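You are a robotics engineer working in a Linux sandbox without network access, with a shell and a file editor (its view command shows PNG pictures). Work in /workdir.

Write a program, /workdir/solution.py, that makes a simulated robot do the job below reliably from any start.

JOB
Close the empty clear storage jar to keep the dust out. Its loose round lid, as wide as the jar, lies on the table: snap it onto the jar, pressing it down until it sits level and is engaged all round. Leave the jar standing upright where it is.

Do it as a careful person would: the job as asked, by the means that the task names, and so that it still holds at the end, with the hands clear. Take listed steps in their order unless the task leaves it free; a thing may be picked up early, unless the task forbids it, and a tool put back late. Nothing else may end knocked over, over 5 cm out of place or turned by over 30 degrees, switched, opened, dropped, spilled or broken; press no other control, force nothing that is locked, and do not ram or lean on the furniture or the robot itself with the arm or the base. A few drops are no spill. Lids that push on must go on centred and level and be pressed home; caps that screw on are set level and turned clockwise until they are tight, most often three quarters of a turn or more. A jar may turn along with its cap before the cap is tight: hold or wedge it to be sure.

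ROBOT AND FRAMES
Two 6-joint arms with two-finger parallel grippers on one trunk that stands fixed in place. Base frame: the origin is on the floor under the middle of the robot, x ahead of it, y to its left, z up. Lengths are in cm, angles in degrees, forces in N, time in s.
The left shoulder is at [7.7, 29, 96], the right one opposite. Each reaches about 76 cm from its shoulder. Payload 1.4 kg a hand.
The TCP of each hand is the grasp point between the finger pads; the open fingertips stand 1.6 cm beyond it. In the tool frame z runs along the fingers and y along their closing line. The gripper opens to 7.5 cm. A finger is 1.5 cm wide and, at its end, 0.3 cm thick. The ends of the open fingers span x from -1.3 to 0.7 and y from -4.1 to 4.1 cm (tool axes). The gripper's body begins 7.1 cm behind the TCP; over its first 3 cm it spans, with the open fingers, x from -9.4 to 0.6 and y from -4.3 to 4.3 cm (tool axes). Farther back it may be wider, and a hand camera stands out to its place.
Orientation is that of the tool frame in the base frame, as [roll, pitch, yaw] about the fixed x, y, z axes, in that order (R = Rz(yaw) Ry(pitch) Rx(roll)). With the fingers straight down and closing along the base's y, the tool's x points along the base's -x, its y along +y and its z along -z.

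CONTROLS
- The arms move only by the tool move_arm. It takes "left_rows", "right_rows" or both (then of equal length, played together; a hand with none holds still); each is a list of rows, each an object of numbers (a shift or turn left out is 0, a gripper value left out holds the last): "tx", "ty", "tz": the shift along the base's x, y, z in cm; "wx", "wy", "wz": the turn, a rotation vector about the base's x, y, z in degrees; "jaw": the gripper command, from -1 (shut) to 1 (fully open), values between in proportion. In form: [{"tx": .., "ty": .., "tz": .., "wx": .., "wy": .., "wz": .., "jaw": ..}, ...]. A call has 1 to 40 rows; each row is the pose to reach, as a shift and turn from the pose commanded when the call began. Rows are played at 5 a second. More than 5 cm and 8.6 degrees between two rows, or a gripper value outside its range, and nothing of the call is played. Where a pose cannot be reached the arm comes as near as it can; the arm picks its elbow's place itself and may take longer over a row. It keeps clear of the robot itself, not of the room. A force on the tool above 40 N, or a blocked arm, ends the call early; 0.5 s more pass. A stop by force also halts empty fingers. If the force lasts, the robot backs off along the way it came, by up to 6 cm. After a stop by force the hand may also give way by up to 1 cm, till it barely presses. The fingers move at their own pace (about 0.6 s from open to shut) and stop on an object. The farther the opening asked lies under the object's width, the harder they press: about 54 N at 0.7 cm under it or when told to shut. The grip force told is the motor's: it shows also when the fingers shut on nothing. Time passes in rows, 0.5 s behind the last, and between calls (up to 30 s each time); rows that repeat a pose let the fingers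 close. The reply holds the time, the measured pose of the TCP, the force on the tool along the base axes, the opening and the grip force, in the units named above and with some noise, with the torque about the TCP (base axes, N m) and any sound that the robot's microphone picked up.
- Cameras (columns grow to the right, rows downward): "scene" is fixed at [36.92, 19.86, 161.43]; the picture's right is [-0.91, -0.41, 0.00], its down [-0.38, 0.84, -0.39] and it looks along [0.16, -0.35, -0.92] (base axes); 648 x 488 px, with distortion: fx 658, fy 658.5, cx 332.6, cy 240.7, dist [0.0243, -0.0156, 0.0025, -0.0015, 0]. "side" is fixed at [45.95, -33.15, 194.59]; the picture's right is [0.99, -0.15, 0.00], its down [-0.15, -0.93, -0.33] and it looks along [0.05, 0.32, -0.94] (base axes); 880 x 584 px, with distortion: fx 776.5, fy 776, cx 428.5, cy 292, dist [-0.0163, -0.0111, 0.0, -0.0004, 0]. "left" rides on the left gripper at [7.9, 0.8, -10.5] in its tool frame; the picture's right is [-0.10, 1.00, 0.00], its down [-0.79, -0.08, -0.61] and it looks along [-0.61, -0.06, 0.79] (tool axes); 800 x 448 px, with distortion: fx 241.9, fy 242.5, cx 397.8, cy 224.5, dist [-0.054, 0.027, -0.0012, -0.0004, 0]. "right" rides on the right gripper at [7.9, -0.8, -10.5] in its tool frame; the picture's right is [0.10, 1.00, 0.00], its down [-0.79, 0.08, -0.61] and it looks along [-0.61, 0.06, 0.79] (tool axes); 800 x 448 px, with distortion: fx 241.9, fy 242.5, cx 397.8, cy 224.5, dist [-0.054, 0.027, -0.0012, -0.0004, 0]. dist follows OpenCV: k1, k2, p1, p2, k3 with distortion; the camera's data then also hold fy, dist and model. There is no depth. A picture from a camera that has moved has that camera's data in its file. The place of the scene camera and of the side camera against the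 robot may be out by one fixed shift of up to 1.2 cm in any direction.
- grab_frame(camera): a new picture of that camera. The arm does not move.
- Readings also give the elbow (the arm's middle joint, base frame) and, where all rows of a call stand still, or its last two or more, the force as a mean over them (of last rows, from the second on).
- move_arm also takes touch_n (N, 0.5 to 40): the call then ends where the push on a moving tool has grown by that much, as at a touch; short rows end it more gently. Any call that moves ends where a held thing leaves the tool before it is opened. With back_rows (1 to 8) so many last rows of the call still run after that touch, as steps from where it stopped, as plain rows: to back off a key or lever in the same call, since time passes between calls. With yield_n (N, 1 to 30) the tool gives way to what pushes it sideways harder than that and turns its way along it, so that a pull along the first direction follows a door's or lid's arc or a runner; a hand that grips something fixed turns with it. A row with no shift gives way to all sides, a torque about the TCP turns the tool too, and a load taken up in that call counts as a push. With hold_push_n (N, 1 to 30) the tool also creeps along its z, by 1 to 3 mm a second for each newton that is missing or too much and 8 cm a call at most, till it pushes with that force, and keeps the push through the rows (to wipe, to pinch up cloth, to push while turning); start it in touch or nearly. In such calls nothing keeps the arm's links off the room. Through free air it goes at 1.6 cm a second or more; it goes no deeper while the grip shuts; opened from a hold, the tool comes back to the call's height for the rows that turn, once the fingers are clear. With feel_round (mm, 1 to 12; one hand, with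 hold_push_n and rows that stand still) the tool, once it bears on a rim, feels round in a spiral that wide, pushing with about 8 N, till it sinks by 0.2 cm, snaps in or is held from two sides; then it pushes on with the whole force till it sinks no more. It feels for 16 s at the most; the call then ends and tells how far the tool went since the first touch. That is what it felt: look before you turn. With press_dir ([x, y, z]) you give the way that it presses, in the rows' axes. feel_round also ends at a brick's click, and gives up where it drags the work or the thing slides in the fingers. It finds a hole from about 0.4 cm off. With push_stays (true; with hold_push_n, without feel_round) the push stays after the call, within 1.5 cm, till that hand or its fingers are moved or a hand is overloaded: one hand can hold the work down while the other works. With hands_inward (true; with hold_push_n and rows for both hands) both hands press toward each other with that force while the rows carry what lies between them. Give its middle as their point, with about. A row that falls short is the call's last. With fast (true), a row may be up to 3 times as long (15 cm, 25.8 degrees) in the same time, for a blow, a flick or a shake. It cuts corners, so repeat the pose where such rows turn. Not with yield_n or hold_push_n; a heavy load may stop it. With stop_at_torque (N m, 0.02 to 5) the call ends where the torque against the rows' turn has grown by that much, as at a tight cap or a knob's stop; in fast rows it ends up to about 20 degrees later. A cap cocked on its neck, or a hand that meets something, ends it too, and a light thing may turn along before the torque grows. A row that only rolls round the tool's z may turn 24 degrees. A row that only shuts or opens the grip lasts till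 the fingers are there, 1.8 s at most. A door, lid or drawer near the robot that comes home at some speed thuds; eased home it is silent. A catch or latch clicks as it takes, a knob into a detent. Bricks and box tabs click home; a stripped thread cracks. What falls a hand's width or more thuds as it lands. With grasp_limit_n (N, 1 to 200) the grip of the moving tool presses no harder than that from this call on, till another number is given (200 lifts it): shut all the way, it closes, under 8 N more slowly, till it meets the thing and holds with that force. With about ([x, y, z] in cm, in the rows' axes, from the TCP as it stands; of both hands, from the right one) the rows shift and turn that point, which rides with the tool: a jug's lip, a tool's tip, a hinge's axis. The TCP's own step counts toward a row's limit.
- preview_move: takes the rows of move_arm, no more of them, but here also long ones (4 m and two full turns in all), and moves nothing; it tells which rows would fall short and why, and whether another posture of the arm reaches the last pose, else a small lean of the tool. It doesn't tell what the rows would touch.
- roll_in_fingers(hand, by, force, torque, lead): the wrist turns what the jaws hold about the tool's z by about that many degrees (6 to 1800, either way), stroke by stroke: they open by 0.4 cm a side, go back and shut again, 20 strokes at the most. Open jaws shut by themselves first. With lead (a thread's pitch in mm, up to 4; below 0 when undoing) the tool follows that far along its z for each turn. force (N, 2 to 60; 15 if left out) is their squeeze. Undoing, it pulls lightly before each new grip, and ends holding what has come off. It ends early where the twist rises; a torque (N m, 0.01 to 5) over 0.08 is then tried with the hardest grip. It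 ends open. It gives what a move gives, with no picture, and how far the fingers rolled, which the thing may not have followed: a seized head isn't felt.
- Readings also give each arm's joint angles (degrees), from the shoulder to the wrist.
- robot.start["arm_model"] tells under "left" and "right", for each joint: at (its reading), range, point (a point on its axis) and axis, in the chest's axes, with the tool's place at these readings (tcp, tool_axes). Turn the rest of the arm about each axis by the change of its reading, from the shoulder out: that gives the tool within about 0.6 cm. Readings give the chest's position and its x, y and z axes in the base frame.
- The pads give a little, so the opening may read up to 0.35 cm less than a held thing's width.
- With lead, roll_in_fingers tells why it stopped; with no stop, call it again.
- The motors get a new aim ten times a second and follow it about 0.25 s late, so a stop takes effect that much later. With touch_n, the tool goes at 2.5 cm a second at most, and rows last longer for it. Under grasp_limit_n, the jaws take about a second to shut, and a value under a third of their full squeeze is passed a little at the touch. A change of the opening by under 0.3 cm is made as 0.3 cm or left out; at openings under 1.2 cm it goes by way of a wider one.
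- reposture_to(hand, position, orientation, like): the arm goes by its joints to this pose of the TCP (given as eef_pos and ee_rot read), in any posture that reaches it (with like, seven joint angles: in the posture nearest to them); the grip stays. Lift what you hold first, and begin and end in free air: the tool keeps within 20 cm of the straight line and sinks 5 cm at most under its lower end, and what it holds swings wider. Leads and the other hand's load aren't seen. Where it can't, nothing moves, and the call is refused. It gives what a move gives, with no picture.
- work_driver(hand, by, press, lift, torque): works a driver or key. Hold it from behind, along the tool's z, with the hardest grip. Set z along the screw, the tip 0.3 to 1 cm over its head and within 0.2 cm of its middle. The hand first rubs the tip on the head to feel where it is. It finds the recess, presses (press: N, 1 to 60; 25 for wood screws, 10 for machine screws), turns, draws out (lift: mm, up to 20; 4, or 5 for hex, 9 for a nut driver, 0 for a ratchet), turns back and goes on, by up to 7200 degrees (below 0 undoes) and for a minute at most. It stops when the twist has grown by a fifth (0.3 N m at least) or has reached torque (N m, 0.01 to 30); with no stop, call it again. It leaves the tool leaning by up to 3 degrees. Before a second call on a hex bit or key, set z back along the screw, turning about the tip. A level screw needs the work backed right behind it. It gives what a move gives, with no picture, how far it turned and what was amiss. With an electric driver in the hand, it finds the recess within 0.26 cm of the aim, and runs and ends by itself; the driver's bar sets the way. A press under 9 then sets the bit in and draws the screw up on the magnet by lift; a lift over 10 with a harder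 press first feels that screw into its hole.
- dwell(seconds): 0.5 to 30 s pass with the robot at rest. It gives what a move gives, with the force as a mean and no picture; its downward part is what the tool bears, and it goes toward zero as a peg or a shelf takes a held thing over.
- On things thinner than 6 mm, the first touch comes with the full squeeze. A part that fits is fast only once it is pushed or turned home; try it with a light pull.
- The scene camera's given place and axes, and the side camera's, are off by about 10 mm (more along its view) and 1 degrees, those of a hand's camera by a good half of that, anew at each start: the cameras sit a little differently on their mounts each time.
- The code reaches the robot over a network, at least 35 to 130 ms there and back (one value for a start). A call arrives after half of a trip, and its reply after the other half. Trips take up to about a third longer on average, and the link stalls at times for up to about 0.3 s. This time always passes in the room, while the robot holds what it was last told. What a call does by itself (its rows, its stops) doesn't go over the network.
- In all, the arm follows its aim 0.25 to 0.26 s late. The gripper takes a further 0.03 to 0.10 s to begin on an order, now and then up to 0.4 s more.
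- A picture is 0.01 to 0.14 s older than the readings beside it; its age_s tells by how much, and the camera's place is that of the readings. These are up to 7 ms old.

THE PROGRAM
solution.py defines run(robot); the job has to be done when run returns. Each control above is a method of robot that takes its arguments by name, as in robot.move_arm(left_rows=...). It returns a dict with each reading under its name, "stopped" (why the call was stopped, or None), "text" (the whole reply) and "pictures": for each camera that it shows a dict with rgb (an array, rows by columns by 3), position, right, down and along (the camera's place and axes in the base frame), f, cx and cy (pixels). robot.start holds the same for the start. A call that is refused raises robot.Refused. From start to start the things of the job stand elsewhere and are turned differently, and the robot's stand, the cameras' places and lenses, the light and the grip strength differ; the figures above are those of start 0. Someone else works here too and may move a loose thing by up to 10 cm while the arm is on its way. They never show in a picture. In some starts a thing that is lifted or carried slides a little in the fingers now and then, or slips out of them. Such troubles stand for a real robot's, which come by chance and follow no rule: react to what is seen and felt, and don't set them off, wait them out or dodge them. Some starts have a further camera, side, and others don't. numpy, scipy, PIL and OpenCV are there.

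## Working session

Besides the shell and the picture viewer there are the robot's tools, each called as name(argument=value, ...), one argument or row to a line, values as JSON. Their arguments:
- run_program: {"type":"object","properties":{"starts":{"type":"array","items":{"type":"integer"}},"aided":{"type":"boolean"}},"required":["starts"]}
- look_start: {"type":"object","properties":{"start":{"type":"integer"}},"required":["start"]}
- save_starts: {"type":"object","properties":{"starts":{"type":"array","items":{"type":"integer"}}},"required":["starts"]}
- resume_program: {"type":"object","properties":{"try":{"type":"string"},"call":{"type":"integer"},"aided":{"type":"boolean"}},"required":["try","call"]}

Start 0 reads:
clock: 0.0
left_eef_pos: [30.35, 13.79, 96.69]
left_ee_rot: [-179.5, 0.2, -180.0]
left_ft_force: [0.2, 0.8, 0.5]
left_torque: [0.01, -0.02, 0.0]
left_grip_width: 7.49
left_finger_force: 0.1
left_joint angles: [29.2, 12.3, 0.0, 93.9, 73.4, 89.7, 29.2]
left_elbow: [12.62, 26.32, 121.8]
right_eef_pos: [25.35, -9.77, 102.23]
right_ee_rot: [179.7, -0.3, 180.0]
right_ft_force: [0.1, 0.4, 0.0]
right_torque: [0.0, 0.01, 0.01]
right_grip_width: 7.49
right_finger_force: 0.0
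right_joint angles: [40.2, 9.4, 0.0, 84.7, 85.8, 89.6, 40.2]
right_elbow: [10.78, -25.89, 121.99]
chest position: [-0.0, 0.01, 95.99]
chest axes: [[1.0, -0.0002, 0.0], [0.0002, 1.0, 0.0], [0.0, 0.0, 1.0]]
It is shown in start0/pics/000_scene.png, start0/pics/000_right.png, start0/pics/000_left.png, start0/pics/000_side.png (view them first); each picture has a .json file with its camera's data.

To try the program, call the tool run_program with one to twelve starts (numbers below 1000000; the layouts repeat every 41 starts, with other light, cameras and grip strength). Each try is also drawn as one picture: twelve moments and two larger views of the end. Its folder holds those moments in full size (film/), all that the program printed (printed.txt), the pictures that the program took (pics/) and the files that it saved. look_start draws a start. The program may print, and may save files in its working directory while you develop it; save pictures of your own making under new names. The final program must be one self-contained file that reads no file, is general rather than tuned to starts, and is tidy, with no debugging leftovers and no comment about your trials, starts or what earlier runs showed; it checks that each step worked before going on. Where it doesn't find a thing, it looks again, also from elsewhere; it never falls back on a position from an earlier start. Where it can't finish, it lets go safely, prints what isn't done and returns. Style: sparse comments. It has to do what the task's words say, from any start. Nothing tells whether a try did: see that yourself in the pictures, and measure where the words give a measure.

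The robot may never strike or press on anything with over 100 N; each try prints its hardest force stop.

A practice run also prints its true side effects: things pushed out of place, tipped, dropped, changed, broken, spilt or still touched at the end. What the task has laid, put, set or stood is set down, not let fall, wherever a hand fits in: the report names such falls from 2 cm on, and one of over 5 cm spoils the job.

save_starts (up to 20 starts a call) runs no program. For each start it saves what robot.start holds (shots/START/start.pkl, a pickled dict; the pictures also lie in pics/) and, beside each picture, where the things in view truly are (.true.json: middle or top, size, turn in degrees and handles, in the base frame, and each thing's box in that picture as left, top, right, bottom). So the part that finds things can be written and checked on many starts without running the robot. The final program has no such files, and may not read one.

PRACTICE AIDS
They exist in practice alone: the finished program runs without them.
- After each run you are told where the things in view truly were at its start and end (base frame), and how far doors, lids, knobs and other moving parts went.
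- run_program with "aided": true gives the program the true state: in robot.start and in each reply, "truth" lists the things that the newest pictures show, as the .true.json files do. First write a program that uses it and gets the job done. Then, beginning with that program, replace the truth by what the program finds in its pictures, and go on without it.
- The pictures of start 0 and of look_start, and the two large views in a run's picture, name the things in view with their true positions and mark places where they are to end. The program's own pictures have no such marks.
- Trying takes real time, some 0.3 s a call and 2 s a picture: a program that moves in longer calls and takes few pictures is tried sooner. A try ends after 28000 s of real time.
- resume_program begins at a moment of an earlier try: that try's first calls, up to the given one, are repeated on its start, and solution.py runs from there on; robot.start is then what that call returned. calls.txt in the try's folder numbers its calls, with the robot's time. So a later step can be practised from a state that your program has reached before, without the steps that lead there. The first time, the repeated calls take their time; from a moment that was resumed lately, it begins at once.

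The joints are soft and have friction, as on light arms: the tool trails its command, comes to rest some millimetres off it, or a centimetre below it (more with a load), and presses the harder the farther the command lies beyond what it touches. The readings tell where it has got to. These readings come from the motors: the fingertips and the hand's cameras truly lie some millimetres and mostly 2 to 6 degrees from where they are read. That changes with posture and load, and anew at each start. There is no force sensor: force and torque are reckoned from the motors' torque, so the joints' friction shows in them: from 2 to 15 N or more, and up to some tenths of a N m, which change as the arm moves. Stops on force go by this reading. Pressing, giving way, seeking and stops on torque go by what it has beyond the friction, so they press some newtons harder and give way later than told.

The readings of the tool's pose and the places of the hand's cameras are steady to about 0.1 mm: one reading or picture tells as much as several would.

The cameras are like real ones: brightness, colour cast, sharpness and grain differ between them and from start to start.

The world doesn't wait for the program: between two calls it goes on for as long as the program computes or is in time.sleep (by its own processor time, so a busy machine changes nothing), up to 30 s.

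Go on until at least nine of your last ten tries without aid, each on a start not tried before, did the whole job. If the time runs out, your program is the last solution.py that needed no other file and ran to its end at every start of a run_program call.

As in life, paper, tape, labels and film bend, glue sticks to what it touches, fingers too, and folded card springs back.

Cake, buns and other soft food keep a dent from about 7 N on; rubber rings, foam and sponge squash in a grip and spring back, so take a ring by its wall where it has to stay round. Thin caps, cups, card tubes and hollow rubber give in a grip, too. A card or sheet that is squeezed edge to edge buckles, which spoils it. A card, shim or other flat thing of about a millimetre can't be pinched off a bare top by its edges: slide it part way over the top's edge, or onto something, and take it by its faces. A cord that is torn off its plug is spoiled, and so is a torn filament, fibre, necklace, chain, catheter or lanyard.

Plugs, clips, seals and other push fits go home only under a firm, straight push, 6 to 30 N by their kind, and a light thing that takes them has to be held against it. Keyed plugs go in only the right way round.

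```bash
cd /workdir; ls -laR . | head -50; for f in start0/pics/*.json; do echo $f; cat $f; echo; done; nproc; free -g; python3 -V; python3 -c "import cv2, scipy, numpy; print(cv2.__version__, scipy.__version__, numpy.__version__)"
```

```text
.:
total 16
drwxr-xr-x  4 agent agent 4096 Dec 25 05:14 .
drwxr-xr-x 22 root  root  4096 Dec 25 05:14 ..
drwxr-xr-x  2 agent agent 4096 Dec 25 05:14 pics
drwxr-xr-x  3 agent agent 4096 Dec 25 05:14 start0

./pics:
total 8
drwxr-xr-x 2 agent agent 4096 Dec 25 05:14 .
drwxr-xr-x 4 agent agent 4096 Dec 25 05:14 ..

./start0:
total 12
drwxr-xr-x 3 agent agent 4096 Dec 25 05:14 .
drwxr-xr-x 4 agent agent 4096 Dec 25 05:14 ..
drwxr-xr-x 2 agent agent 4096 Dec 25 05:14 pics

./start0/pics:
total 2036
drwxr-xr-x 2 agent agent   4096 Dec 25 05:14 .
drwxr-xr-x 3 agent agent   4096 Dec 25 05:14 ..
-rw-r--r-- 1 agent agent    275 Jan  1  1970 000_left.json
-rw-r--r-- 1 agent agent 438798 Jan  1  1970 000_left.png
-rw-r--r-- 1 agent agent    272 Jan  1  1970 000_right.json
-rw-r--r-- 1 agent agent 457829 Jan  1  1970 000_right.png
-rw-r--r-- 1 agent agent    275 Jan  1  1970 000_scene.json
-rw-r--r-- 1 agent agent 471143 Jan  1  1970 000_scene.png
-rw-r--r-- 1 agent agent    274 Jan  1  1970 000_side.json
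-rw-r--r-- 1 agent agent 683415 Jan  1  1970 000_side.png
start0/pics/000_left.json
{"position": [22.39, 14.67, 107.18], "right": [0.0978, 0.9951, -0.0091], "down": [0.7856, -0.0715, 0.6145], "along": [0.611, -0.0673, -0.7888], "f": 241.9, "cx": 397.8, "cy": 224.5, "fy": 242.5, "dist": [-0.054, 0.027, -0.0012, -0.0004, 0], "model": "radial", "age_s": 0.038}
start0/pics/000_right.json
{"position": [17.5, -10.66, 112.73], "right": [-0.0985, 0.9952, 0.0053], "down": [0.7907, 0.075, 0.6076], "along": [0.6042, 0.064, -0.7943], "f": 241.9, "cx": 397.8, "cy": 224.5, "fy": 242.5, "dist": [-0.054, 0.027, -0.0012, -0.0004, 0], "model": "radial", "age_s": 0.032}
start0/pics/000_scene.json
{"position": [36.92, 19.86, 161.43], "right": [-0.9128, -0.4084, 0.0], "down": [-0.3766, 0.8417, -0.3868], "along": [0.158, -0.3531, -0.9222], "f": 658.0, "cx": 332.6, "cy": 240.7, "fy": 658.5, "dist": [0.0243, -0.0156, 0.0025, -0.0015, 0], "model": "radial", "age_s": 0.109}
start0/pics/000_side.json
{"position": [45.95, -33.15, 194.59], "right": [0.9881, -0.1538, 0.0], "down": [-0.1452, -0.9333, -0.3283], "along": [0.0505, 0.3244, -0.9446], "f": 776.5, "cx": 428.5, "cy": 292.0, "fy": 776.0, "dist": [-0.0163, -0.0111, 0.0, -0.0004, 0], "model": "radial", "age_s": 0.084}
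2
               total        used        free      shared  buff/cache   available
Mem:               3           0           3           0           0           3
Swap:              0           0           0
Python 3.13.15
4.12.0 1.16.1 2.3.5
```

View /workdir/start0/pics/000_scene.png

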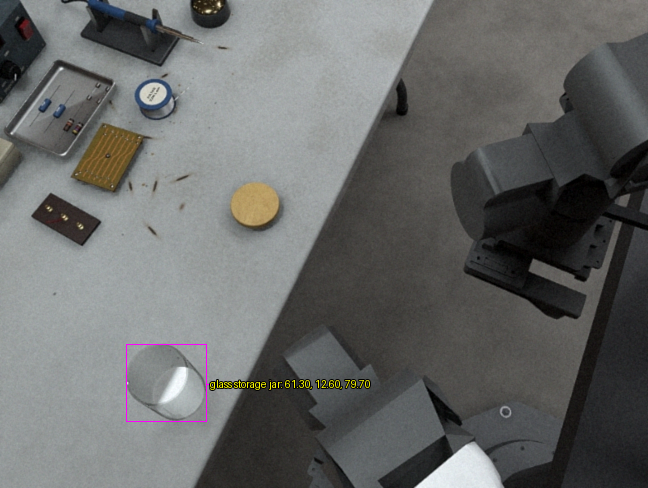

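View /workdir/start0/pics/000_right.png

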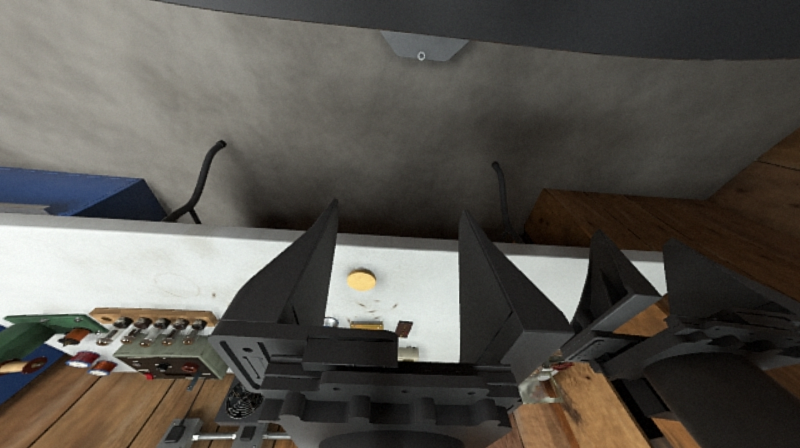

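View /workdir/start0/pics/000_left.png

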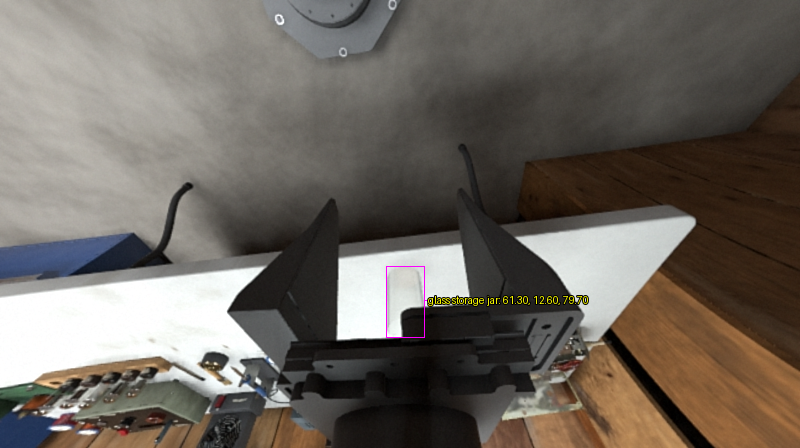

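View /workdir/start0/pics/000_side.png

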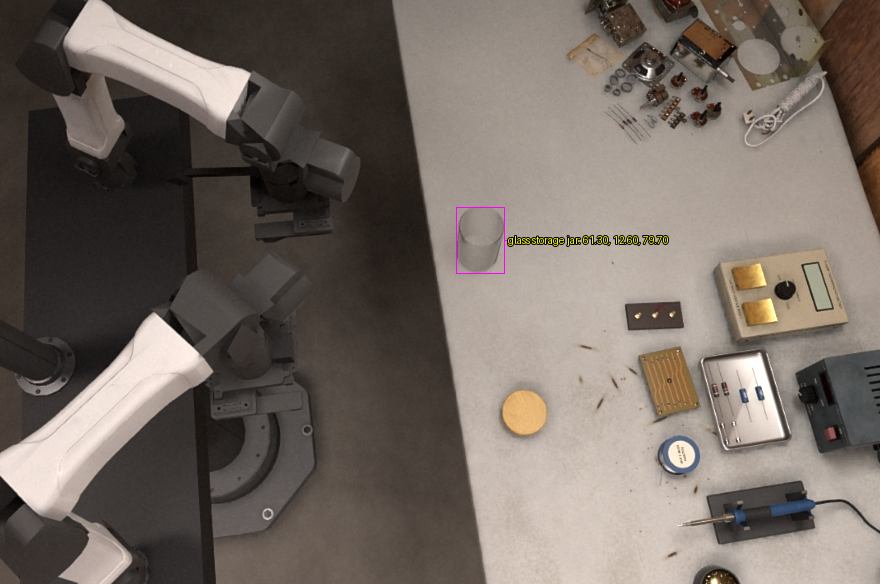

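save_starts(
  starts=[0,1,2,3,4,5,6,7,8,9,10,11,12,13,14,15,16,17,18,19],
)

```text
shots/0: start.pkl, pics/000_scene.true.json, pics/000_right.true.json, pics/000_left.true.json, pics/000_side.true.json
shots/1: start.pkl, pics/000_scene.true.json, pics/000_right.true.json, pics/000_left.true.json, pics/000_side.true.json
shots/2: start.pkl, pics/000_scene.true.json, pics/000_right.true.json, pics/000_left.true.json, pics/000_side.true.json
shots/3: start.pkl, pics/000_scene.true.json, pics/000_right.true.json, pics/000_left.true.json, pics/000_side.true.json
shots/4: start.pkl, pics/000_scene.true.json, pics/000_right.true.json, pics/000_left.true.json, pics/000_side.true.json
shots/5: start.pkl, pics/000_scene.true.json, pics/000_right.true.json, pics/000_left.true.json, pics/000_side.true.json
shots/6: start.pkl, pics/000_scene.true.json, pics/000_right.true.json, pics/000_left.true.json, pics/000_side.true.json
shots/7: start.pkl, pics/000_scene.true.json, pics/000_right.true.json, pics/000_left.true.json, pics/000_side.true.json
shots/8: start.pkl, pics/000_scene.true.json, pics/000_right.true.json, pics/000_left.true.json, pics/000_side.true.json
shots/9: start.pkl, pics/000_scene.true.json, pics/000_right.true.json, pics/000_left.true.json, pics/000_side.true.json
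shots/10: start.pkl, pics/000_scene.true.json, pics/000_right.true.json, pics/000_left.true.json
shots/11: start.pkl, pics/000_scene.true.json, pics/000_right.true.json, pics/000_left.true.json
shots/12: start.pkl, pics/000_scene.true.json, pics/000_right.true.json, pics/000_left.true.json, pics/000_side.true.json
shots/13: start.pkl, pics/000_scene.true.json, pics/000_right.true.json, pics/000_left.true.json, pics/000_side.true.json
shots/14: start.pkl, pics/000_scene.true.json, pics/000_right.true.json, pics/000_left.true.json, pics/000_side.true.json
shots/15: start.pkl, pics/000_scene.true.json, pics/000_right.true.json, pics/000_left.true.json, pics/000_side.true.json
shots/16: start.pkl, pics/000_scene.true.json, pics/000_right.true.json, pics/000_left.true.json, pics/000_side.true.json
shots/17: start.pkl, pics/000_scene.true.json, pics/000_right.true.json, pics/000_left.true.json, pics/000_side.true.json
shots/18: start.pkl, pics/000_scene.true.json, pics/000_right.true.json, pics/000_left.true.json, pics/000_side.true.json
shots/19: start.pkl, pics/000_scene.true.json, pics/000_right.true.json, pics/000_left.true.json, pics/000_side.true.json
```

```bash
cd /workdir; ls -R shots/0; for f in shots/0/pics/*.true.json; do echo $f; cat $f; echo; done; python3 -c "
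import pickle,numpy as np
d=pickle.load(open('shots/0/start.pkl','rb'))
for k,v in d.items():
    if k=='pictures':
        for c,p in v.items(): print(c,{a:(b if a!='rgb' else b.shape) for a,b in p.items()})
    else: print(k,':',v)
"
```

```text
shots/0:
pics
start.pkl

shots/0/pics:
000_left.json
000_left.png
000_left.true.json
000_right.json
000_right.png
000_right.true.json
000_scene.json
000_scene.png
000_scene.true.json
000_side.json
000_side.png
000_side.true.json
shots/0/pics/000_left.true.json
{"time_s": 0.0, "things": [{"name": "glass storage jar", "centre": [61.3, 12.6, 79.7], "size": [7.0, 7.0, 11.5], "yaw": 163.0, "tilt": 0, "foot_top_z": [74.0, 85.5], "box": [386, 266, 424, 337]}]}
shots/0/pics/000_right.true.json
{"time_s": 0.0, "things": [{"name": "glass storage jar", "centre": [61.3, 12.6, 79.7], "size": [7.0, 7.0, 11.5], "yaw": 163.0, "tilt": 0, "foot_top_z": [74.0, 85.5]}]}
shots/0/pics/000_scene.true.json
{"time_s": 0.0, "things": [{"name": "glass storage jar", "centre": [61.3, 12.6, 79.7], "size": [7.0, 7.0, 11.5], "yaw": 163.0, "tilt": 0, "foot_top_z": [74.0, 85.5], "box": [126, 344, 206, 421]}]}
shots/0/pics/000_side.true.json
{"time_s": 0.0, "things": [{"name": "glass storage jar", "centre": [61.3, 12.6, 79.7], "size": [7.0, 7.0, 11.5], "yaw": 163.0, "tilt": 0, "foot_top_z": [74.0, 85.5], "box": [456, 207, 504, 273]}]}
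stopped : None
text : clock: 0.0
left_eef_pos: [30.35, 13.79, 96.69]
left_ee_rot: [-179.5, 0.2, -180.0]
left_ft_force: [0.2, 0.8, 0.5]
left_torque: [0.01, -0.02, 0.0]
left_grip_width: 7.49
left_finger_force: 0.1
left_joint angles: [29.2, 12.3, 0.0, 93.9, 73.4, 89.7, 29.2]
left_elbow: [12.62, 26.32, 121.8]
right_eef_pos: [25.35, -9.77, 102.23]
right_ee_rot: [179.7, -0.3, 180.0]
right_ft_force: [0.1, 0.4, 0.0]
right_torque: [0.0, 0.01, 0.01]
right_grip_width: 7.49
right_finger_force: 0.0
right_joint angles: [40.2, 9.4, 0.0, 84.7, 85.8, 89.6, 40.2]
right_elbow: [10.78, -25.89, 121.99]
chest position: [-0.0, 0.01, 95.99]
chest axes: [[1.0, -0.0002, 0.0], [0.0002, 1.0, 0.0], [0.0, 0.0, 1.0]]
clock : 0.0
left_eef_pos : [30.35, 13.79, 96.69]
left_ee_rot : [-179.5, 0.2, -180.0]
left_ft_force : [0.2, 0.8, 0.5]
left_torque : [0.01, -0.02, 0.0]
left_grip_width : 7.49
left_finger_force : 0.1
left_joint angles : [29.2, 12.3, 0.0, 93.9, 73.4, 89.7, 29.2]
left_elbow : [12.62, 26.32, 121.8]
right_eef_pos : [25.35, -9.77, 102.23]
right_ee_rot : [179.7, -0.3, 180.0]
right_ft_force : [0.1, 0.4, 0.0]
right_torque : [0.0, 0.01, 0.01]
right_grip_width : 7.49
right_finger_force : 0.0
right_joint angles : [40.2, 9.4, 0.0, 84.7, 85.8, 89.6, 40.2]
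right_elbow : [10.78, -25.89, 121.99]
chest position : [-0.0, 0.01, 95.99]
chest axes : [[1.0, -0.0002, 0.0], [0.0002, 1.0, 0.0], [0.0, 0.0, 1.0]]
scene {'position': array([ 36.92,  19.86, 161.43]), 'right': array([-0.9128, -0.4084,  0.    ]), 'down': array([-0.3766,  0.8417, -0.3868]), 'along': array([ 0.158 , -0.3531, -0.9222]), 'f': 658.0, 'cx': 332.6, 'cy': 240.7, 'fy': 658.5, 'dist': array([ 0.0243, -0.0156,  0.0025, -0.0015,  0.    ]), 'model': 'radial', 'age_s': 0.109, 'rgb': (488, 648, 3)}
right {'position': array([ 17.5 , -10.66, 112.73]), 'right': array([-0.0985,  0.9952,  0.0053]), 'down': array([0.7907, 0.075 , 0.6076]), 'along': array([ 0.6042,  0.064 , -0.7943]), 'f': 241.9, 'cx': 397.8, 'cy': 224.5, 'fy': 242.5, 'dist': array([-0.054 ,  0.027 , -0.0012, -0.0004,  0.    ]), 'model': 'radial', 'age_s': 0.032, 'rgb': (448, 800, 3)}
left {'position': array([ 22.39,  14.67, 107.18]), 'right': array([ 0.0978,  0.9951, -0.0091]), 'down': array([ 0.7856, -0.0715,  0.6145]), 'along': array([ 0.611 , -0.0673, -0.7888]), 'f': 241.9, 'cx': 397.8, 'cy': 224.5, 'fy': 242.5, 'dist': array([-0.054 ,  0.027 , -0.0012, -0.0004,  0.    ]), 'model': 'radial', 'age_s': 0.038, 'rgb': (448, 800, 3)}
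side {'position': array([ 45.95, -33.15, 194.59]), 'right': array([ 0.9881, -0.1538,  0.    ]), 'down': array([-0.1452, -0.9333, -0.3283]), 'along': array([ 0.0505,  0.3244, -0.9446]), 'f': 776.5, 'cx': 428.5, 'cy': 292.0, 'fy': 776.0, 'dist': array([-0.0163, -0.0111,  0.    , -0.0004,  0.    ]), 'model': 'radial', 'age_s': 0.084, 'rgb': (584, 880, 3)}
arm_model : {'left': {'at': [29.24, 12.26, 0.0, 93.93, 73.39, 89.67, 29.22], 'range': [[-148.0, 173.0], [-88.0, 118.0], [0.0, 0.0], [2.0, 175.0], [-88.0, 88.0], [2.0, 178.0], [-118.0, 118.0]], 'point': [[6.0, 30.0, -4.09], [7.74, 29.02, 0.0], [7.74, 29.02, 0.0], [12.64, 26.28, 25.8], [34.63, 13.97, 24.73], [38.12, 12.02, 17.35], [34.69, 13.92, 13.8]], 'axis': [[0.0, 0.0, -1.0], [0.4884, 0.8726, 0.0], [0.0, 0.0, 0.0], [0.4884, 0.8726, 0.0], [0.4884, 0.8726, 0.0], [0.8726, -0.4884, 0.0073], [-0.0036, 0.0085, 1.0]], 'slides': [False, False, False, False, False, False, False], 'tcp': [30.33, 13.81, 0.68], 'tool_axes': [[-1.0, 0.0004, -0.0036], [0.0004, 1.0, -0.0085], [0.0036, -0.0085, -1.0]]}, 'right': {'at': [40.2, 9.45, 0.0, 84.74, 85.82, 89.58, 40.15], 'range': [[-148.0, 173.0], [-88.0, 118.0], [0.0, 0.0], [2.0, 175.0], [-88.0, 88.0], [2.0, 178.0], [-118.0, 118.0]], 'point': [[6.0, -30.0, -4.09], [7.53, -28.71, 0.0], [7.53, -28.71, 0.0], [10.84, -25.91, 26.04], [29.83, -9.85, 30.24], [32.85, -7.31, 22.84], [29.82, -9.84, 19.31]], 'axis': [[0.0, 0.0, 1.0], [-0.6455, 0.7638, 0.0], [0.0, 0.0, 0.0], [-0.6455, 0.7638, 0.0], [-0.6455, 0.7638, 0.0], [-0.7638, -0.6455, 0.0002], [-0.0049, 0.0054, -1.0]], 'slides': [False, False, False, False, False, False, False], 'tcp': [25.35, -9.77, 6.23], 'tool_axes': [[-1.0, -0.0009, 0.0049], [-0.0009, 1.0, 0.0054], [-0.0049, 0.0054, -1.0]]}}
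```

save_starts(
  starts=[20,21,22,23,24,25,26,27,28,29,30,31,32,33,34,35,36,37,38,39],
)

```text
shots/20: start.pkl, pics/000_scene.true.json, pics/000_right.true.json, pics/000_left.true.json, pics/000_side.true.json
shots/21: start.pkl, pics/000_scene.true.json, pics/000_right.true.json, pics/000_left.true.json, pics/000_side.true.json
shots/22: start.pkl, pics/000_scene.true.json, pics/000_right.true.json, pics/000_left.true.json, pics/000_side.true.json
shots/23: start.pkl, pics/000_scene.true.json, pics/000_right.true.json, pics/000_left.true.json, pics/000_side.true.json
shots/24: start.pkl, pics/000_scene.true.json, pics/000_right.true.json, pics/000_left.true.json, pics/000_side.true.json
shots/25: start.pkl, pics/000_scene.true.json, pics/000_right.true.json, pics/000_left.true.json, pics/000_side.true.json
shots/26: start.pkl, pics/000_scene.true.json, pics/000_right.true.json, pics/000_left.true.json, pics/000_side.true.json
shots/27: start.pkl, pics/000_scene.true.json, pics/000_right.true.json, pics/000_left.true.json, pics/000_side.true.json
shots/28: start.pkl, pics/000_scene.true.json, pics/000_right.true.json, pics/000_left.true.json, pics/000_side.true.json
shots/29: start.pkl, pics/000_scene.true.json, pics/000_right.true.json, pics/000_left.true.json, pics/000_side.true.json
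shots/30: start.pkl, pics/000_scene.true.json, pics/000_right.true.json, pics/000_left.true.json, pics/000_side.true.json
shots/31: start.pkl, pics/000_scene.true.json, pics/000_right.true.json, pics/000_left.true.json, pics/000_side.true.json
shots/32: start.pkl, pics/000_scene.true.json, pics/000_right.true.json, pics/000_left.true.json, pics/000_side.true.json
shots/33: start.pkl, pics/000_scene.true.json, pics/000_right.true.json, pics/000_left.true.json, pics/000_side.true.json
shots/34: start.pkl, pics/000_scene.true.json, pics/000_right.true.json, pics/000_left.true.json, pics/000_side.true.json
shots/35: start.pkl, pics/000_scene.true.json, pics/000_right.true.json, pics/000_left.true.json, pics/000_side.true.json
shots/36: start.pkl, pics/000_scene.true.json, pics/000_right.true.json, pics/000_left.true.json, pics/000_side.true.json
shots/37: start.pkl, pics/000_scene.true.json, pics/000_right.true.json, pics/000_left.true.json, pics/000_side.true.json
shots/38: start.pkl, pics/000_scene.true.json, pics/000_right.true.json, pics/000_left.true.json, pics/000_side.true.json
shots/39: start.pkl, pics/000_scene.true.json, pics/000_right.true.json, pics/000_left.true.json, pics/000_side.true.json
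```

```bash
cd /workdir; python3 -c "
import pickle,numpy as np,json,cv2
for s in range(40):
    d=pickle.load(open(f'shots/{s}/start.pkl','rb'))
    t=json.load(open(f'shots/{s}/pics/000_scene.true.json'))['things']
    P=d['pictures']
    print(s,[(x['name'][:20],x['centre'],x['size'],x.get('foot_top_z'),'box' in x) for x in t], P['scene']['position'],P['scene']['rgb'].shape[:2],round(P['scene']['f']), 'side' in P and P['side']['position'], P['left']['rgb'].shape[:2],P['left']['f'],d['left_eef_pos'],d['right_eef_pos'], d['chest position'])
for g in range(4):
    ims=[]
    for s in range(g*10,g*10+10):
        d=pickle.load(open(f'shots/{s}/start.pkl','rb'))
        im=cv2.resize(d['pictures']['scene']['rgb'][:,:,::-1],(480,360))
        cv2.putText(im,str(s),(5,25),0,0.9,(0,255,255),2)
        ims.append(im)
    ims+= [np.zeros_like(ims[0])]*2
    cv2.imwrite(f'pics/m{g}.png',np.vstack([np.hstack(ims[i*4:i*4+4]) for i in range(3)]))
"
```

```text
0 [('glass storage jar', [61.3, 12.6, 79.7], [7.0, 7.0, 11.5], [74.0, 85.5], True)] [ 36.92  19.86 161.43] (488, 648) 658 [ 45.95 -33.15 194.59] (448, 800) 241.9 [30.35, 13.79, 96.69] [25.35, -9.77, 102.23] [-0.0, 0.01, 95.99]
1 [('glass storage jar', [67.9, 15.3, 79.7], [7.0, 7.0, 11.5], [74.0, 85.5], True), ('lid', [64.0, -10.0, 74.9], [7.0, 7.0, 1.8], [74.0, 75.8], True)] [ 87.37  32.   145.64] (488, 648) 648 [ 41.52  -0.71 163.42] (448, 800) 241.9 [27.98, 17.77, 99.99] [31.48, -10.61, 96.7] [-0.01, 0.02, 96.01]
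2 [('glass storage jar', [58.4, 13.3, 79.7], [7.0, 7.0, 11.5], [74.0, 85.5], True), ('lid', [64.0, -5.0, 74.9], [7.0, 7.0, 1.8], [74.0, 75.8], True)] [ 79.52  33.28 145.71] (488, 648) 658 [ 31.75   0.41 160.87] (448, 800) 241.9 [29.93, 15.0, 96.65] [26.74, -5.82, 96.66] [0.01, -0.01, 96.0]
3 [('glass storage jar', [58.0, 17.5, 79.7], [7.0, 7.0, 11.5], [74.0, 85.5], True), ('lid', [64.0, -5.0, 74.9], [7.0, 7.0, 1.8], [74.0, 75.8], True)] [ 87.81   6.17 148.07] (488, 648) 658 [ 20.82  -2.36 157.97] (448, 800) 241.9 [34.49, 19.24, 96.62] [26.6, -6.19, 96.65] [0.0, -0.0, 95.98]
4 [('glass storage jar', [60.8, 8.8, 79.7], [7.0, 7.0, 11.5], [74.0, 85.5], True), ('lid', [59.0, -15.0, 74.9], [7.0, 7.0, 1.8], [74.0, 75.8], True)] [ 74.06  34.35 142.39] (488, 648) 658 [ 32.08 -18.14 155.17] (448, 800) 241.9 [31.67, 10.45, 96.75] [31.2, -11.56, 96.63] [-0.0, 0.02, 95.99]
5 [('glass storage jar', [64.6, 13.2, 79.7], [7.0, 7.0, 11.5], [74.0, 85.5], True), ('lid', [59.0, -5.0, 74.9], [7.0, 7.0, 1.8], [74.0, 75.8], True)] [ 63.67  43.27 150.02] (488, 648) 658 [ 39.03  -8.95 163.05] (448, 800) 241.9 [28.47, 17.35, 100.07] [25.21, -10.13, 102.09] [-0.01, -0.01, 95.99]
6 [('glass storage jar', [58.7, 16.2, 79.7], [7.0, 7.0, 11.5], [74.0, 85.5], True), ('lid', [64.0, -15.0, 74.9], [7.0, 7.0, 1.8], [74.0, 75.8], True)] [ 28.41 -34.58 190.73] (488, 648) 658 [ 69.32  18.31 158.53] (448, 800) 241.9 [34.05, 19.77, 96.68] [31.98, -9.14, 96.67] [-0.0, -0.0, 95.98]
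7 [('glass storage jar', [57.5, 11.2, 79.7], [7.0, 7.0, 11.5], [74.0, 85.5], True), ('lid', [64.0, -10.0, 74.9], [7.0, 7.0, 1.8], [74.0, 75.8], True)] [ 91.29   1.62 145.57] (488, 648) 658 [ 33.43  13.13 160.49] (448, 800) 241.9 [28.66, 17.23, 101.43] [31.22, -12.85, 96.99] [-0.01, -0.0, 96.0]
8 [('glass storage jar', [62.3, 13.2, 79.7], [7.0, 7.0, 11.5], [74.0, 85.5], True), ('lid', [64.0, -10.0, 74.9], [7.0, 7.0, 1.8], [74.0, 75.8], True)] [ 84.37  22.91 149.23] (488, 648) 658 [ 25.17   2.46 157.47] (448, 800) 241.9 [33.17, 21.53, 96.66] [31.87, -10.26, 96.67] [0.0, 0.0, 96.01]
9 [('glass storage jar', [69.3, 13.7, 79.7], [7.0, 7.0, 11.5], [74.0, 85.5], True), ('lid', [64.0, -15.0, 74.9], [7.0, 7.0, 1.8], [74.0, 75.8], True)] [ 95.23  27.41 143.09] (488, 648) 647 [ 53.91 -22.49 161.16] (448, 800) 241.9 [29.59, 15.31, 101.61] [32.19, -9.16, 96.68] [-0.02, -0.01, 96.01]
10 [('glass storage jar', [52.9, 19.6, 79.7], [7.0, 7.0, 11.5], [74.0, 85.5], True), ('lid', [59.0, -10.0, 74.9], [7.0, 7.0, 1.8], [74.0, 75.8], True)] [ 34.53   3.38 173.47] (488, 648) 548 False (448, 800) 241.9 [23.06, 49.54, 99.64] [26.87, -4.02, 96.71] [0.01, -0.0, 96.01]
11 [('glass storage jar', [75.6, 17.6, 79.7], [7.0, 7.0, 11.5], [74.0, 85.5], True), ('lid', [64.0, -10.0, 74.9], [7.0, 7.0, 1.8], [74.0, 75.8], True)] [ 55.67  -2.98 167.73] (488, 648) 561 False (448, 800) 241.9 [28.59, 17.31, 99.63] [26.72, -5.99, 99.19] [-0.0, -0.0, 95.99]
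12 [('glass storage jar', [73.8, 20.4, 79.7], [7.0, 7.0, 11.5], [74.0, 85.5], True)] [106.02  29.3  156.25] (488, 648) 658 [ 41.38   6.82 177.31] (448, 800) 241.9 [23.68, 48.9, 99.2] [26.71, -5.94, 100.87] [0.01, -0.0, 96.02]
13 [('glass storage jar', [69.0, 19.5, 79.7], [7.0, 7.0, 11.5], [74.0, 85.5], True), ('lid', [69.0, -10.0, 74.9], [7.0, 7.0, 1.8], [74.0, 75.8], True)] [ 91.66  -4.84 151.46] (488, 648) 658 [ 30.64 -27.92 191.73] (448, 800) 241.9 [36.89, 20.73, 96.63] [31.47, -11.16, 96.67] [0.01, -0.0, 96.01]
14 [('glass storage jar', [71.3, 21.2, 79.7], [7.0, 7.0, 11.5], [74.0, 85.5], True), ('lid', [64.0, -10.0, 74.9], [7.0, 7.0, 1.8], [74.0, 75.8], True)] [ 95.93  55.83 178.38] (488, 648) 658 [ 58.47   7.55 166.71] (448, 800) 241.9 [34.97, 18.35, 96.61] [26.6, -6.23, 96.61] [0.02, -0.0, 95.99]
15 [('glass storage jar', [66.6, -5.0, 79.7], [7.0, 7.0, 11.5], [74.0, 85.5], True), ('lid', [69.0, -15.0, 74.9], [7.0, 7.0, 1.8], [74.0, 75.8], True)] [ 46.54 -32.9  158.87] (488, 648) 658 [ 65.96  26.81 191.35] (448, 800) 241.9 [26.51, 6.24, 96.72] [32.39, -22.37, 96.61] [0.03, -0.0, 96.02]
16 [('glass storage jar', [72.0, 10.0, 79.7], [7.0, 7.0, 11.5], [74.0, 85.5], True), ('lid', [59.0, -5.0, 74.9], [7.0, 7.0, 1.8], [74.0, 75.8], True)] [ 90.    31.13 144.91] (488, 648) 656 [ 55.34 -16.75 162.46] (448, 800) 241.9 [30.05, 14.79, 96.6] [30.41, -13.76, 96.7] [0.0, -0.0, 95.98]
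17 [('glass storage jar', [69.1, -5.3, 79.7], [7.0, 7.0, 11.5], [74.0, 85.5], True), ('lid', [69.0, -15.0, 74.9], [7.0, 7.0, 1.8], [74.0, 75.8], True)] [ 28.84   6.84 158.35] (488, 648) 658 [ 78.01 -36.34 190.48] (448, 800) 241.9 [31.48, 11.07, 96.64] [33.39, -21.01, 96.61] [0.01, 0.01, 96.01]
18 [('glass storage jar', [64.3, 28.9, 79.7], [7.0, 7.0, 11.5], [74.0, 85.5], True), ('lid', [64.0, -5.0, 74.9], [7.0, 7.0, 1.8], [74.0, 75.8], True)] [ 76.66  52.72 144.94] (488, 648) 597 [ 53.16  -1.1  165.16] (448, 800) 241.9 [32.02, 23.13, 99.58] [26.9, -3.86, 96.66] [-0.0, -0.0, 96.0]
19 [('glass storage jar', [68.3, 15.5, 79.7], [7.0, 7.0, 11.5], [74.0, 85.5], True), ('lid', [64.0, -5.0, 74.9], [7.0, 7.0, 1.8], [74.0, 75.8], True)] [107.08  18.47 149.61] (488, 648) 658 [ 34.39   3.52 172.24] (448, 800) 241.9 [23.96, 48.73, 96.39] [32.14, -9.24, 96.64] [0.0, 0.0, 95.99]
20 [('glass storage jar', [66.8, 10.9, 79.7], [7.0, 7.0, 11.5], [74.0, 85.5], True), ('lid', [69.0, -10.0, 74.9], [7.0, 7.0, 1.8], [74.0, 75.8], True)] [ 82.58  40.89 143.24] (488, 648) 658 [ 31.44 -12.85 158.23] (448, 800) 241.9 [34.55, 19.19, 96.63] [32.26, -8.7, 96.66] [0.0, -0.01, 95.99]
21 [('glass storage jar', [60.6, 15.8, 79.7], [7.0, 7.0, 11.5], [74.0, 85.5], True), ('lid', [59.0, -15.0, 74.9], [7.0, 7.0, 1.8], [74.0, 75.8], True)] [ 61.89  49.23 142.66] (488, 648) 658 [ 22.59  -0.23 160.07] (448, 800) 241.9 [27.77, 18.78, 102.05] [32.29, -8.7, 96.61] [-0.0, 0.02, 95.99]
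22 [('glass storage jar', [60.1, -0.3, 79.7], [7.0, 7.0, 11.5], [74.0, 85.5], True), ('lid', [64.0, -10.0, 74.9], [7.0, 7.0, 1.8], [74.0, 75.8], True)] [ 81.38  14.9  148.41] (488, 648) 658 [ 25.92   1.83 158.81] (448, 800) 241.9 [25.46, 10.17, 100.77] [29.7, -15.16, 96.62] [-0.01, -0.01, 95.99]
23 [('glass storage jar', [73.1, 3.9, 79.7], [7.0, 7.0, 11.5], [74.0, 85.5], True), ('lid', [64.0, -15.0, 74.9], [7.0, 7.0, 1.8], [74.0, 75.8], True)] [ 92.73  30.35 144.39] (488, 648) 658 [ 17.91   1.56 193.77] (448, 800) 241.9 [30.24, 13.81, 96.66] [30.68, -13.07, 96.64] [0.01, 0.01, 96.0]
24 [('glass storage jar', [66.0, -5.3, 79.7], [7.0, 7.0, 11.5], [74.0, 85.5], True), ('lid', [59.0, -15.0, 74.9], [7.0, 7.0, 1.8], [74.0, 75.8], True)] [ 88.48 -29.5  145.4 ] (488, 648) 658 [ 19.96  -6.64 158.31] (448, 800) 241.9 [25.67, 8.99, 101.14] [28.08, -17.87, 102.98] [0.0, -0.0, 96.0]
25 [('glass storage jar', [73.1, 20.4, 79.7], [7.0, 7.0, 11.5], [74.0, 85.5], True)] [100.92  34.64 140.01] (488, 648) 638 [ 54.15 -37.15 194.81] (448, 800) 241.9 [35.14, 18.1, 96.57] [26.35, -6.73, 96.63] [-0.0, 0.01, 96.01]
26 [('glass storage jar', [68.6, 7.6, 79.7], [7.0, 7.0, 11.5], [74.0, 85.5], True)] [106.17 -18.69 179.87] (488, 648) 658 [ 45.88  24.47 161.79] (448, 800) 241.9 [28.44, 17.37, 99.45] [26.19, -7.17, 101.45] [-0.02, 0.0, 95.98]
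27 [('glass storage jar', [69.1, 16.0, 79.7], [7.0, 7.0, 11.5], [74.0, 85.5], True), ('lid', [69.0, -10.0, 74.9], [7.0, 7.0, 1.8], [74.0, 75.8], True)] [ 89.63  38.83 140.29] (488, 648) 658 [ 57.44 -16.69 160.72] (448, 800) 241.9 [29.21, 16.12, 98.79] [31.07, -11.87, 96.67] [-0.0, 0.01, 95.99]
28 [('glass storage jar', [69.3, 24.6, 79.7], [7.0, 7.0, 11.5], [74.0, 85.5], True)] [ 76.55  47.32 149.42] (488, 648) 598 [ 38.35   1.53 166.98] (448, 800) 241.9 [27.86, 18.66, 102.73] [27.0, -3.97, 96.62] [-0.01, -0.0, 95.99]
29 [('glass storage jar', [60.4, 16.0, 79.7], [7.0, 7.0, 11.5], [74.0, 85.5], True), ('lid', [64.0, -10.0, 74.9], [7.0, 7.0, 1.8], [74.0, 75.8], True)] [ 83.94  -9.33 150.79] (488, 648) 642 [ 15.08  -1.66 193.22] (448, 800) 241.9 [28.31, 17.85, 100.76] [32.11, -9.25, 96.64] [-0.02, -0.02, 95.99]
30 [('glass storage jar', [53.9, 13.5, 79.7], [7.0, 7.0, 11.5], [74.0, 85.5], True), ('lid', [59.0, -5.0, 74.9], [7.0, 7.0, 1.8], [74.0, 75.8], True)] [ 14.44   4.28 164.81] (488, 648) 581 [ 72.25  23.8  164.89] (448, 800) 241.9 [23.97, 48.74, 96.42] [26.72, -5.99, 96.66] [0.0, 0.01, 96.02]
31 [('glass storage jar', [73.1, -3.5, 79.7], [7.0, 7.0, 11.5], [74.0, 85.5], True)] [ 97.42 -29.69 143.15] (488, 648) 590 [ 56.83  14.41 164.52] (448, 800) 241.9 [25.67, 9.1, 102.23] [30.06, -14.21, 102.29] [-0.02, -0.01, 96.01]
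32 [('glass storage jar', [67.8, 24.6, 79.7], [7.0, 7.0, 11.5], [74.0, 85.5], True), ('lid', [59.0, -5.0, 74.9], [7.0, 7.0, 1.8], [74.0, 75.8], True)] [ 88.26  50.3  137.78] (488, 648) 614 [ 46.     4.71 166.26] (448, 800) 241.9 [32.79, 21.85, 100.46] [27.16, -2.63, 96.61] [0.0, 0.01, 96.0]
33 [('glass storage jar', [75.1, 6.1, 79.7], [7.0, 7.0, 11.5], [74.0, 85.5], True), ('lid', [64.0, -10.0, 74.9], [7.0, 7.0, 1.8], [74.0, 75.8], True)] [104.8   48.6  173.19] (488, 648) 658 [ 51.82 -25.22 161.34] (448, 800) 241.9 [31.87, 10.52, 96.67] [29.93, -14.65, 96.6] [0.0, -0.0, 95.98]
34 [('glass storage jar', [62.3, 24.1, 79.7], [7.0, 7.0, 11.5], [74.0, 85.5], True), ('lid', [64.0, -10.0, 74.9], [7.0, 7.0, 1.8], [74.0, 75.8], True)] [ 66.36  48.96 147.65] (488, 648) 604 [ 38.27  15.78 199.76] (448, 800) 241.9 [30.97, 24.5, 100.77] [26.85, -4.28, 96.69] [0.01, -0.01, 96.02]
35 [('glass storage jar', [59.7, 18.9, 79.7], [7.0, 7.0, 11.5], [74.0, 85.5], True)] [ 78.51 -20.44 156.78] (488, 648) 650 [ 60.72  54.39 202.48] (448, 800) 241.9 [23.53, 49.03, 96.46] [26.68, -6.94, 100.26] [-0.0, 0.01, 95.99]
36 [('glass storage jar', [73.0, 22.1, 79.7], [7.0, 7.0, 11.5], [74.0, 85.5], True), ('lid', [64.0, -5.0, 74.9], [7.0, 7.0, 1.8], [74.0, 75.8], True)] [ 93.2   46.75 139.59] (488, 648) 621 [ 23.81 -17.3  195.28] (448, 800) 241.9 [27.86, 18.56, 100.58] [26.58, -6.73, 96.69] [0.0, 0.0, 96.02]
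37 [('glass storage jar', [59.8, 18.9, 79.7], [7.0, 7.0, 11.5], [74.0, 85.5], True)] [ 25.48  -9.36 168.59] (488, 648) 658 [ 71.22  54.52 200.73] (448, 800) 241.9 [23.58, 49.25, 96.55] [26.91, -4.94, 100.25] [0.01, -0.01, 96.0]
38 [('glass storage jar', [76.6, 12.4, 79.7], [7.0, 7.0, 11.5], [74.0, 85.5], True)] [ 85.66  37.05 151.86] (488, 648) 658 [ 43.44   0.68 202.75] (448, 800) 241.9 [33.68, 20.7, 96.63] [25.91, -8.74, 100.49] [-0.01, -0.01, 96.01]
39 [('glass storage jar', [68.6, 3.6, 79.7], [7.0, 7.0, 11.5], [74.0, 85.5], True), ('lid', [64.0, -10.0, 74.9], [7.0, 7.0, 1.8], [74.0, 75.8], True)] [ 56.78 -25.48 156.24] (488, 648) 658 [ 11.99   9.02 188.32] (448, 800) 241.9 [30.7, 12.88, 96.66] [31.19, -11.41, 99.22] [0.0, -0.01, 95.99]
```

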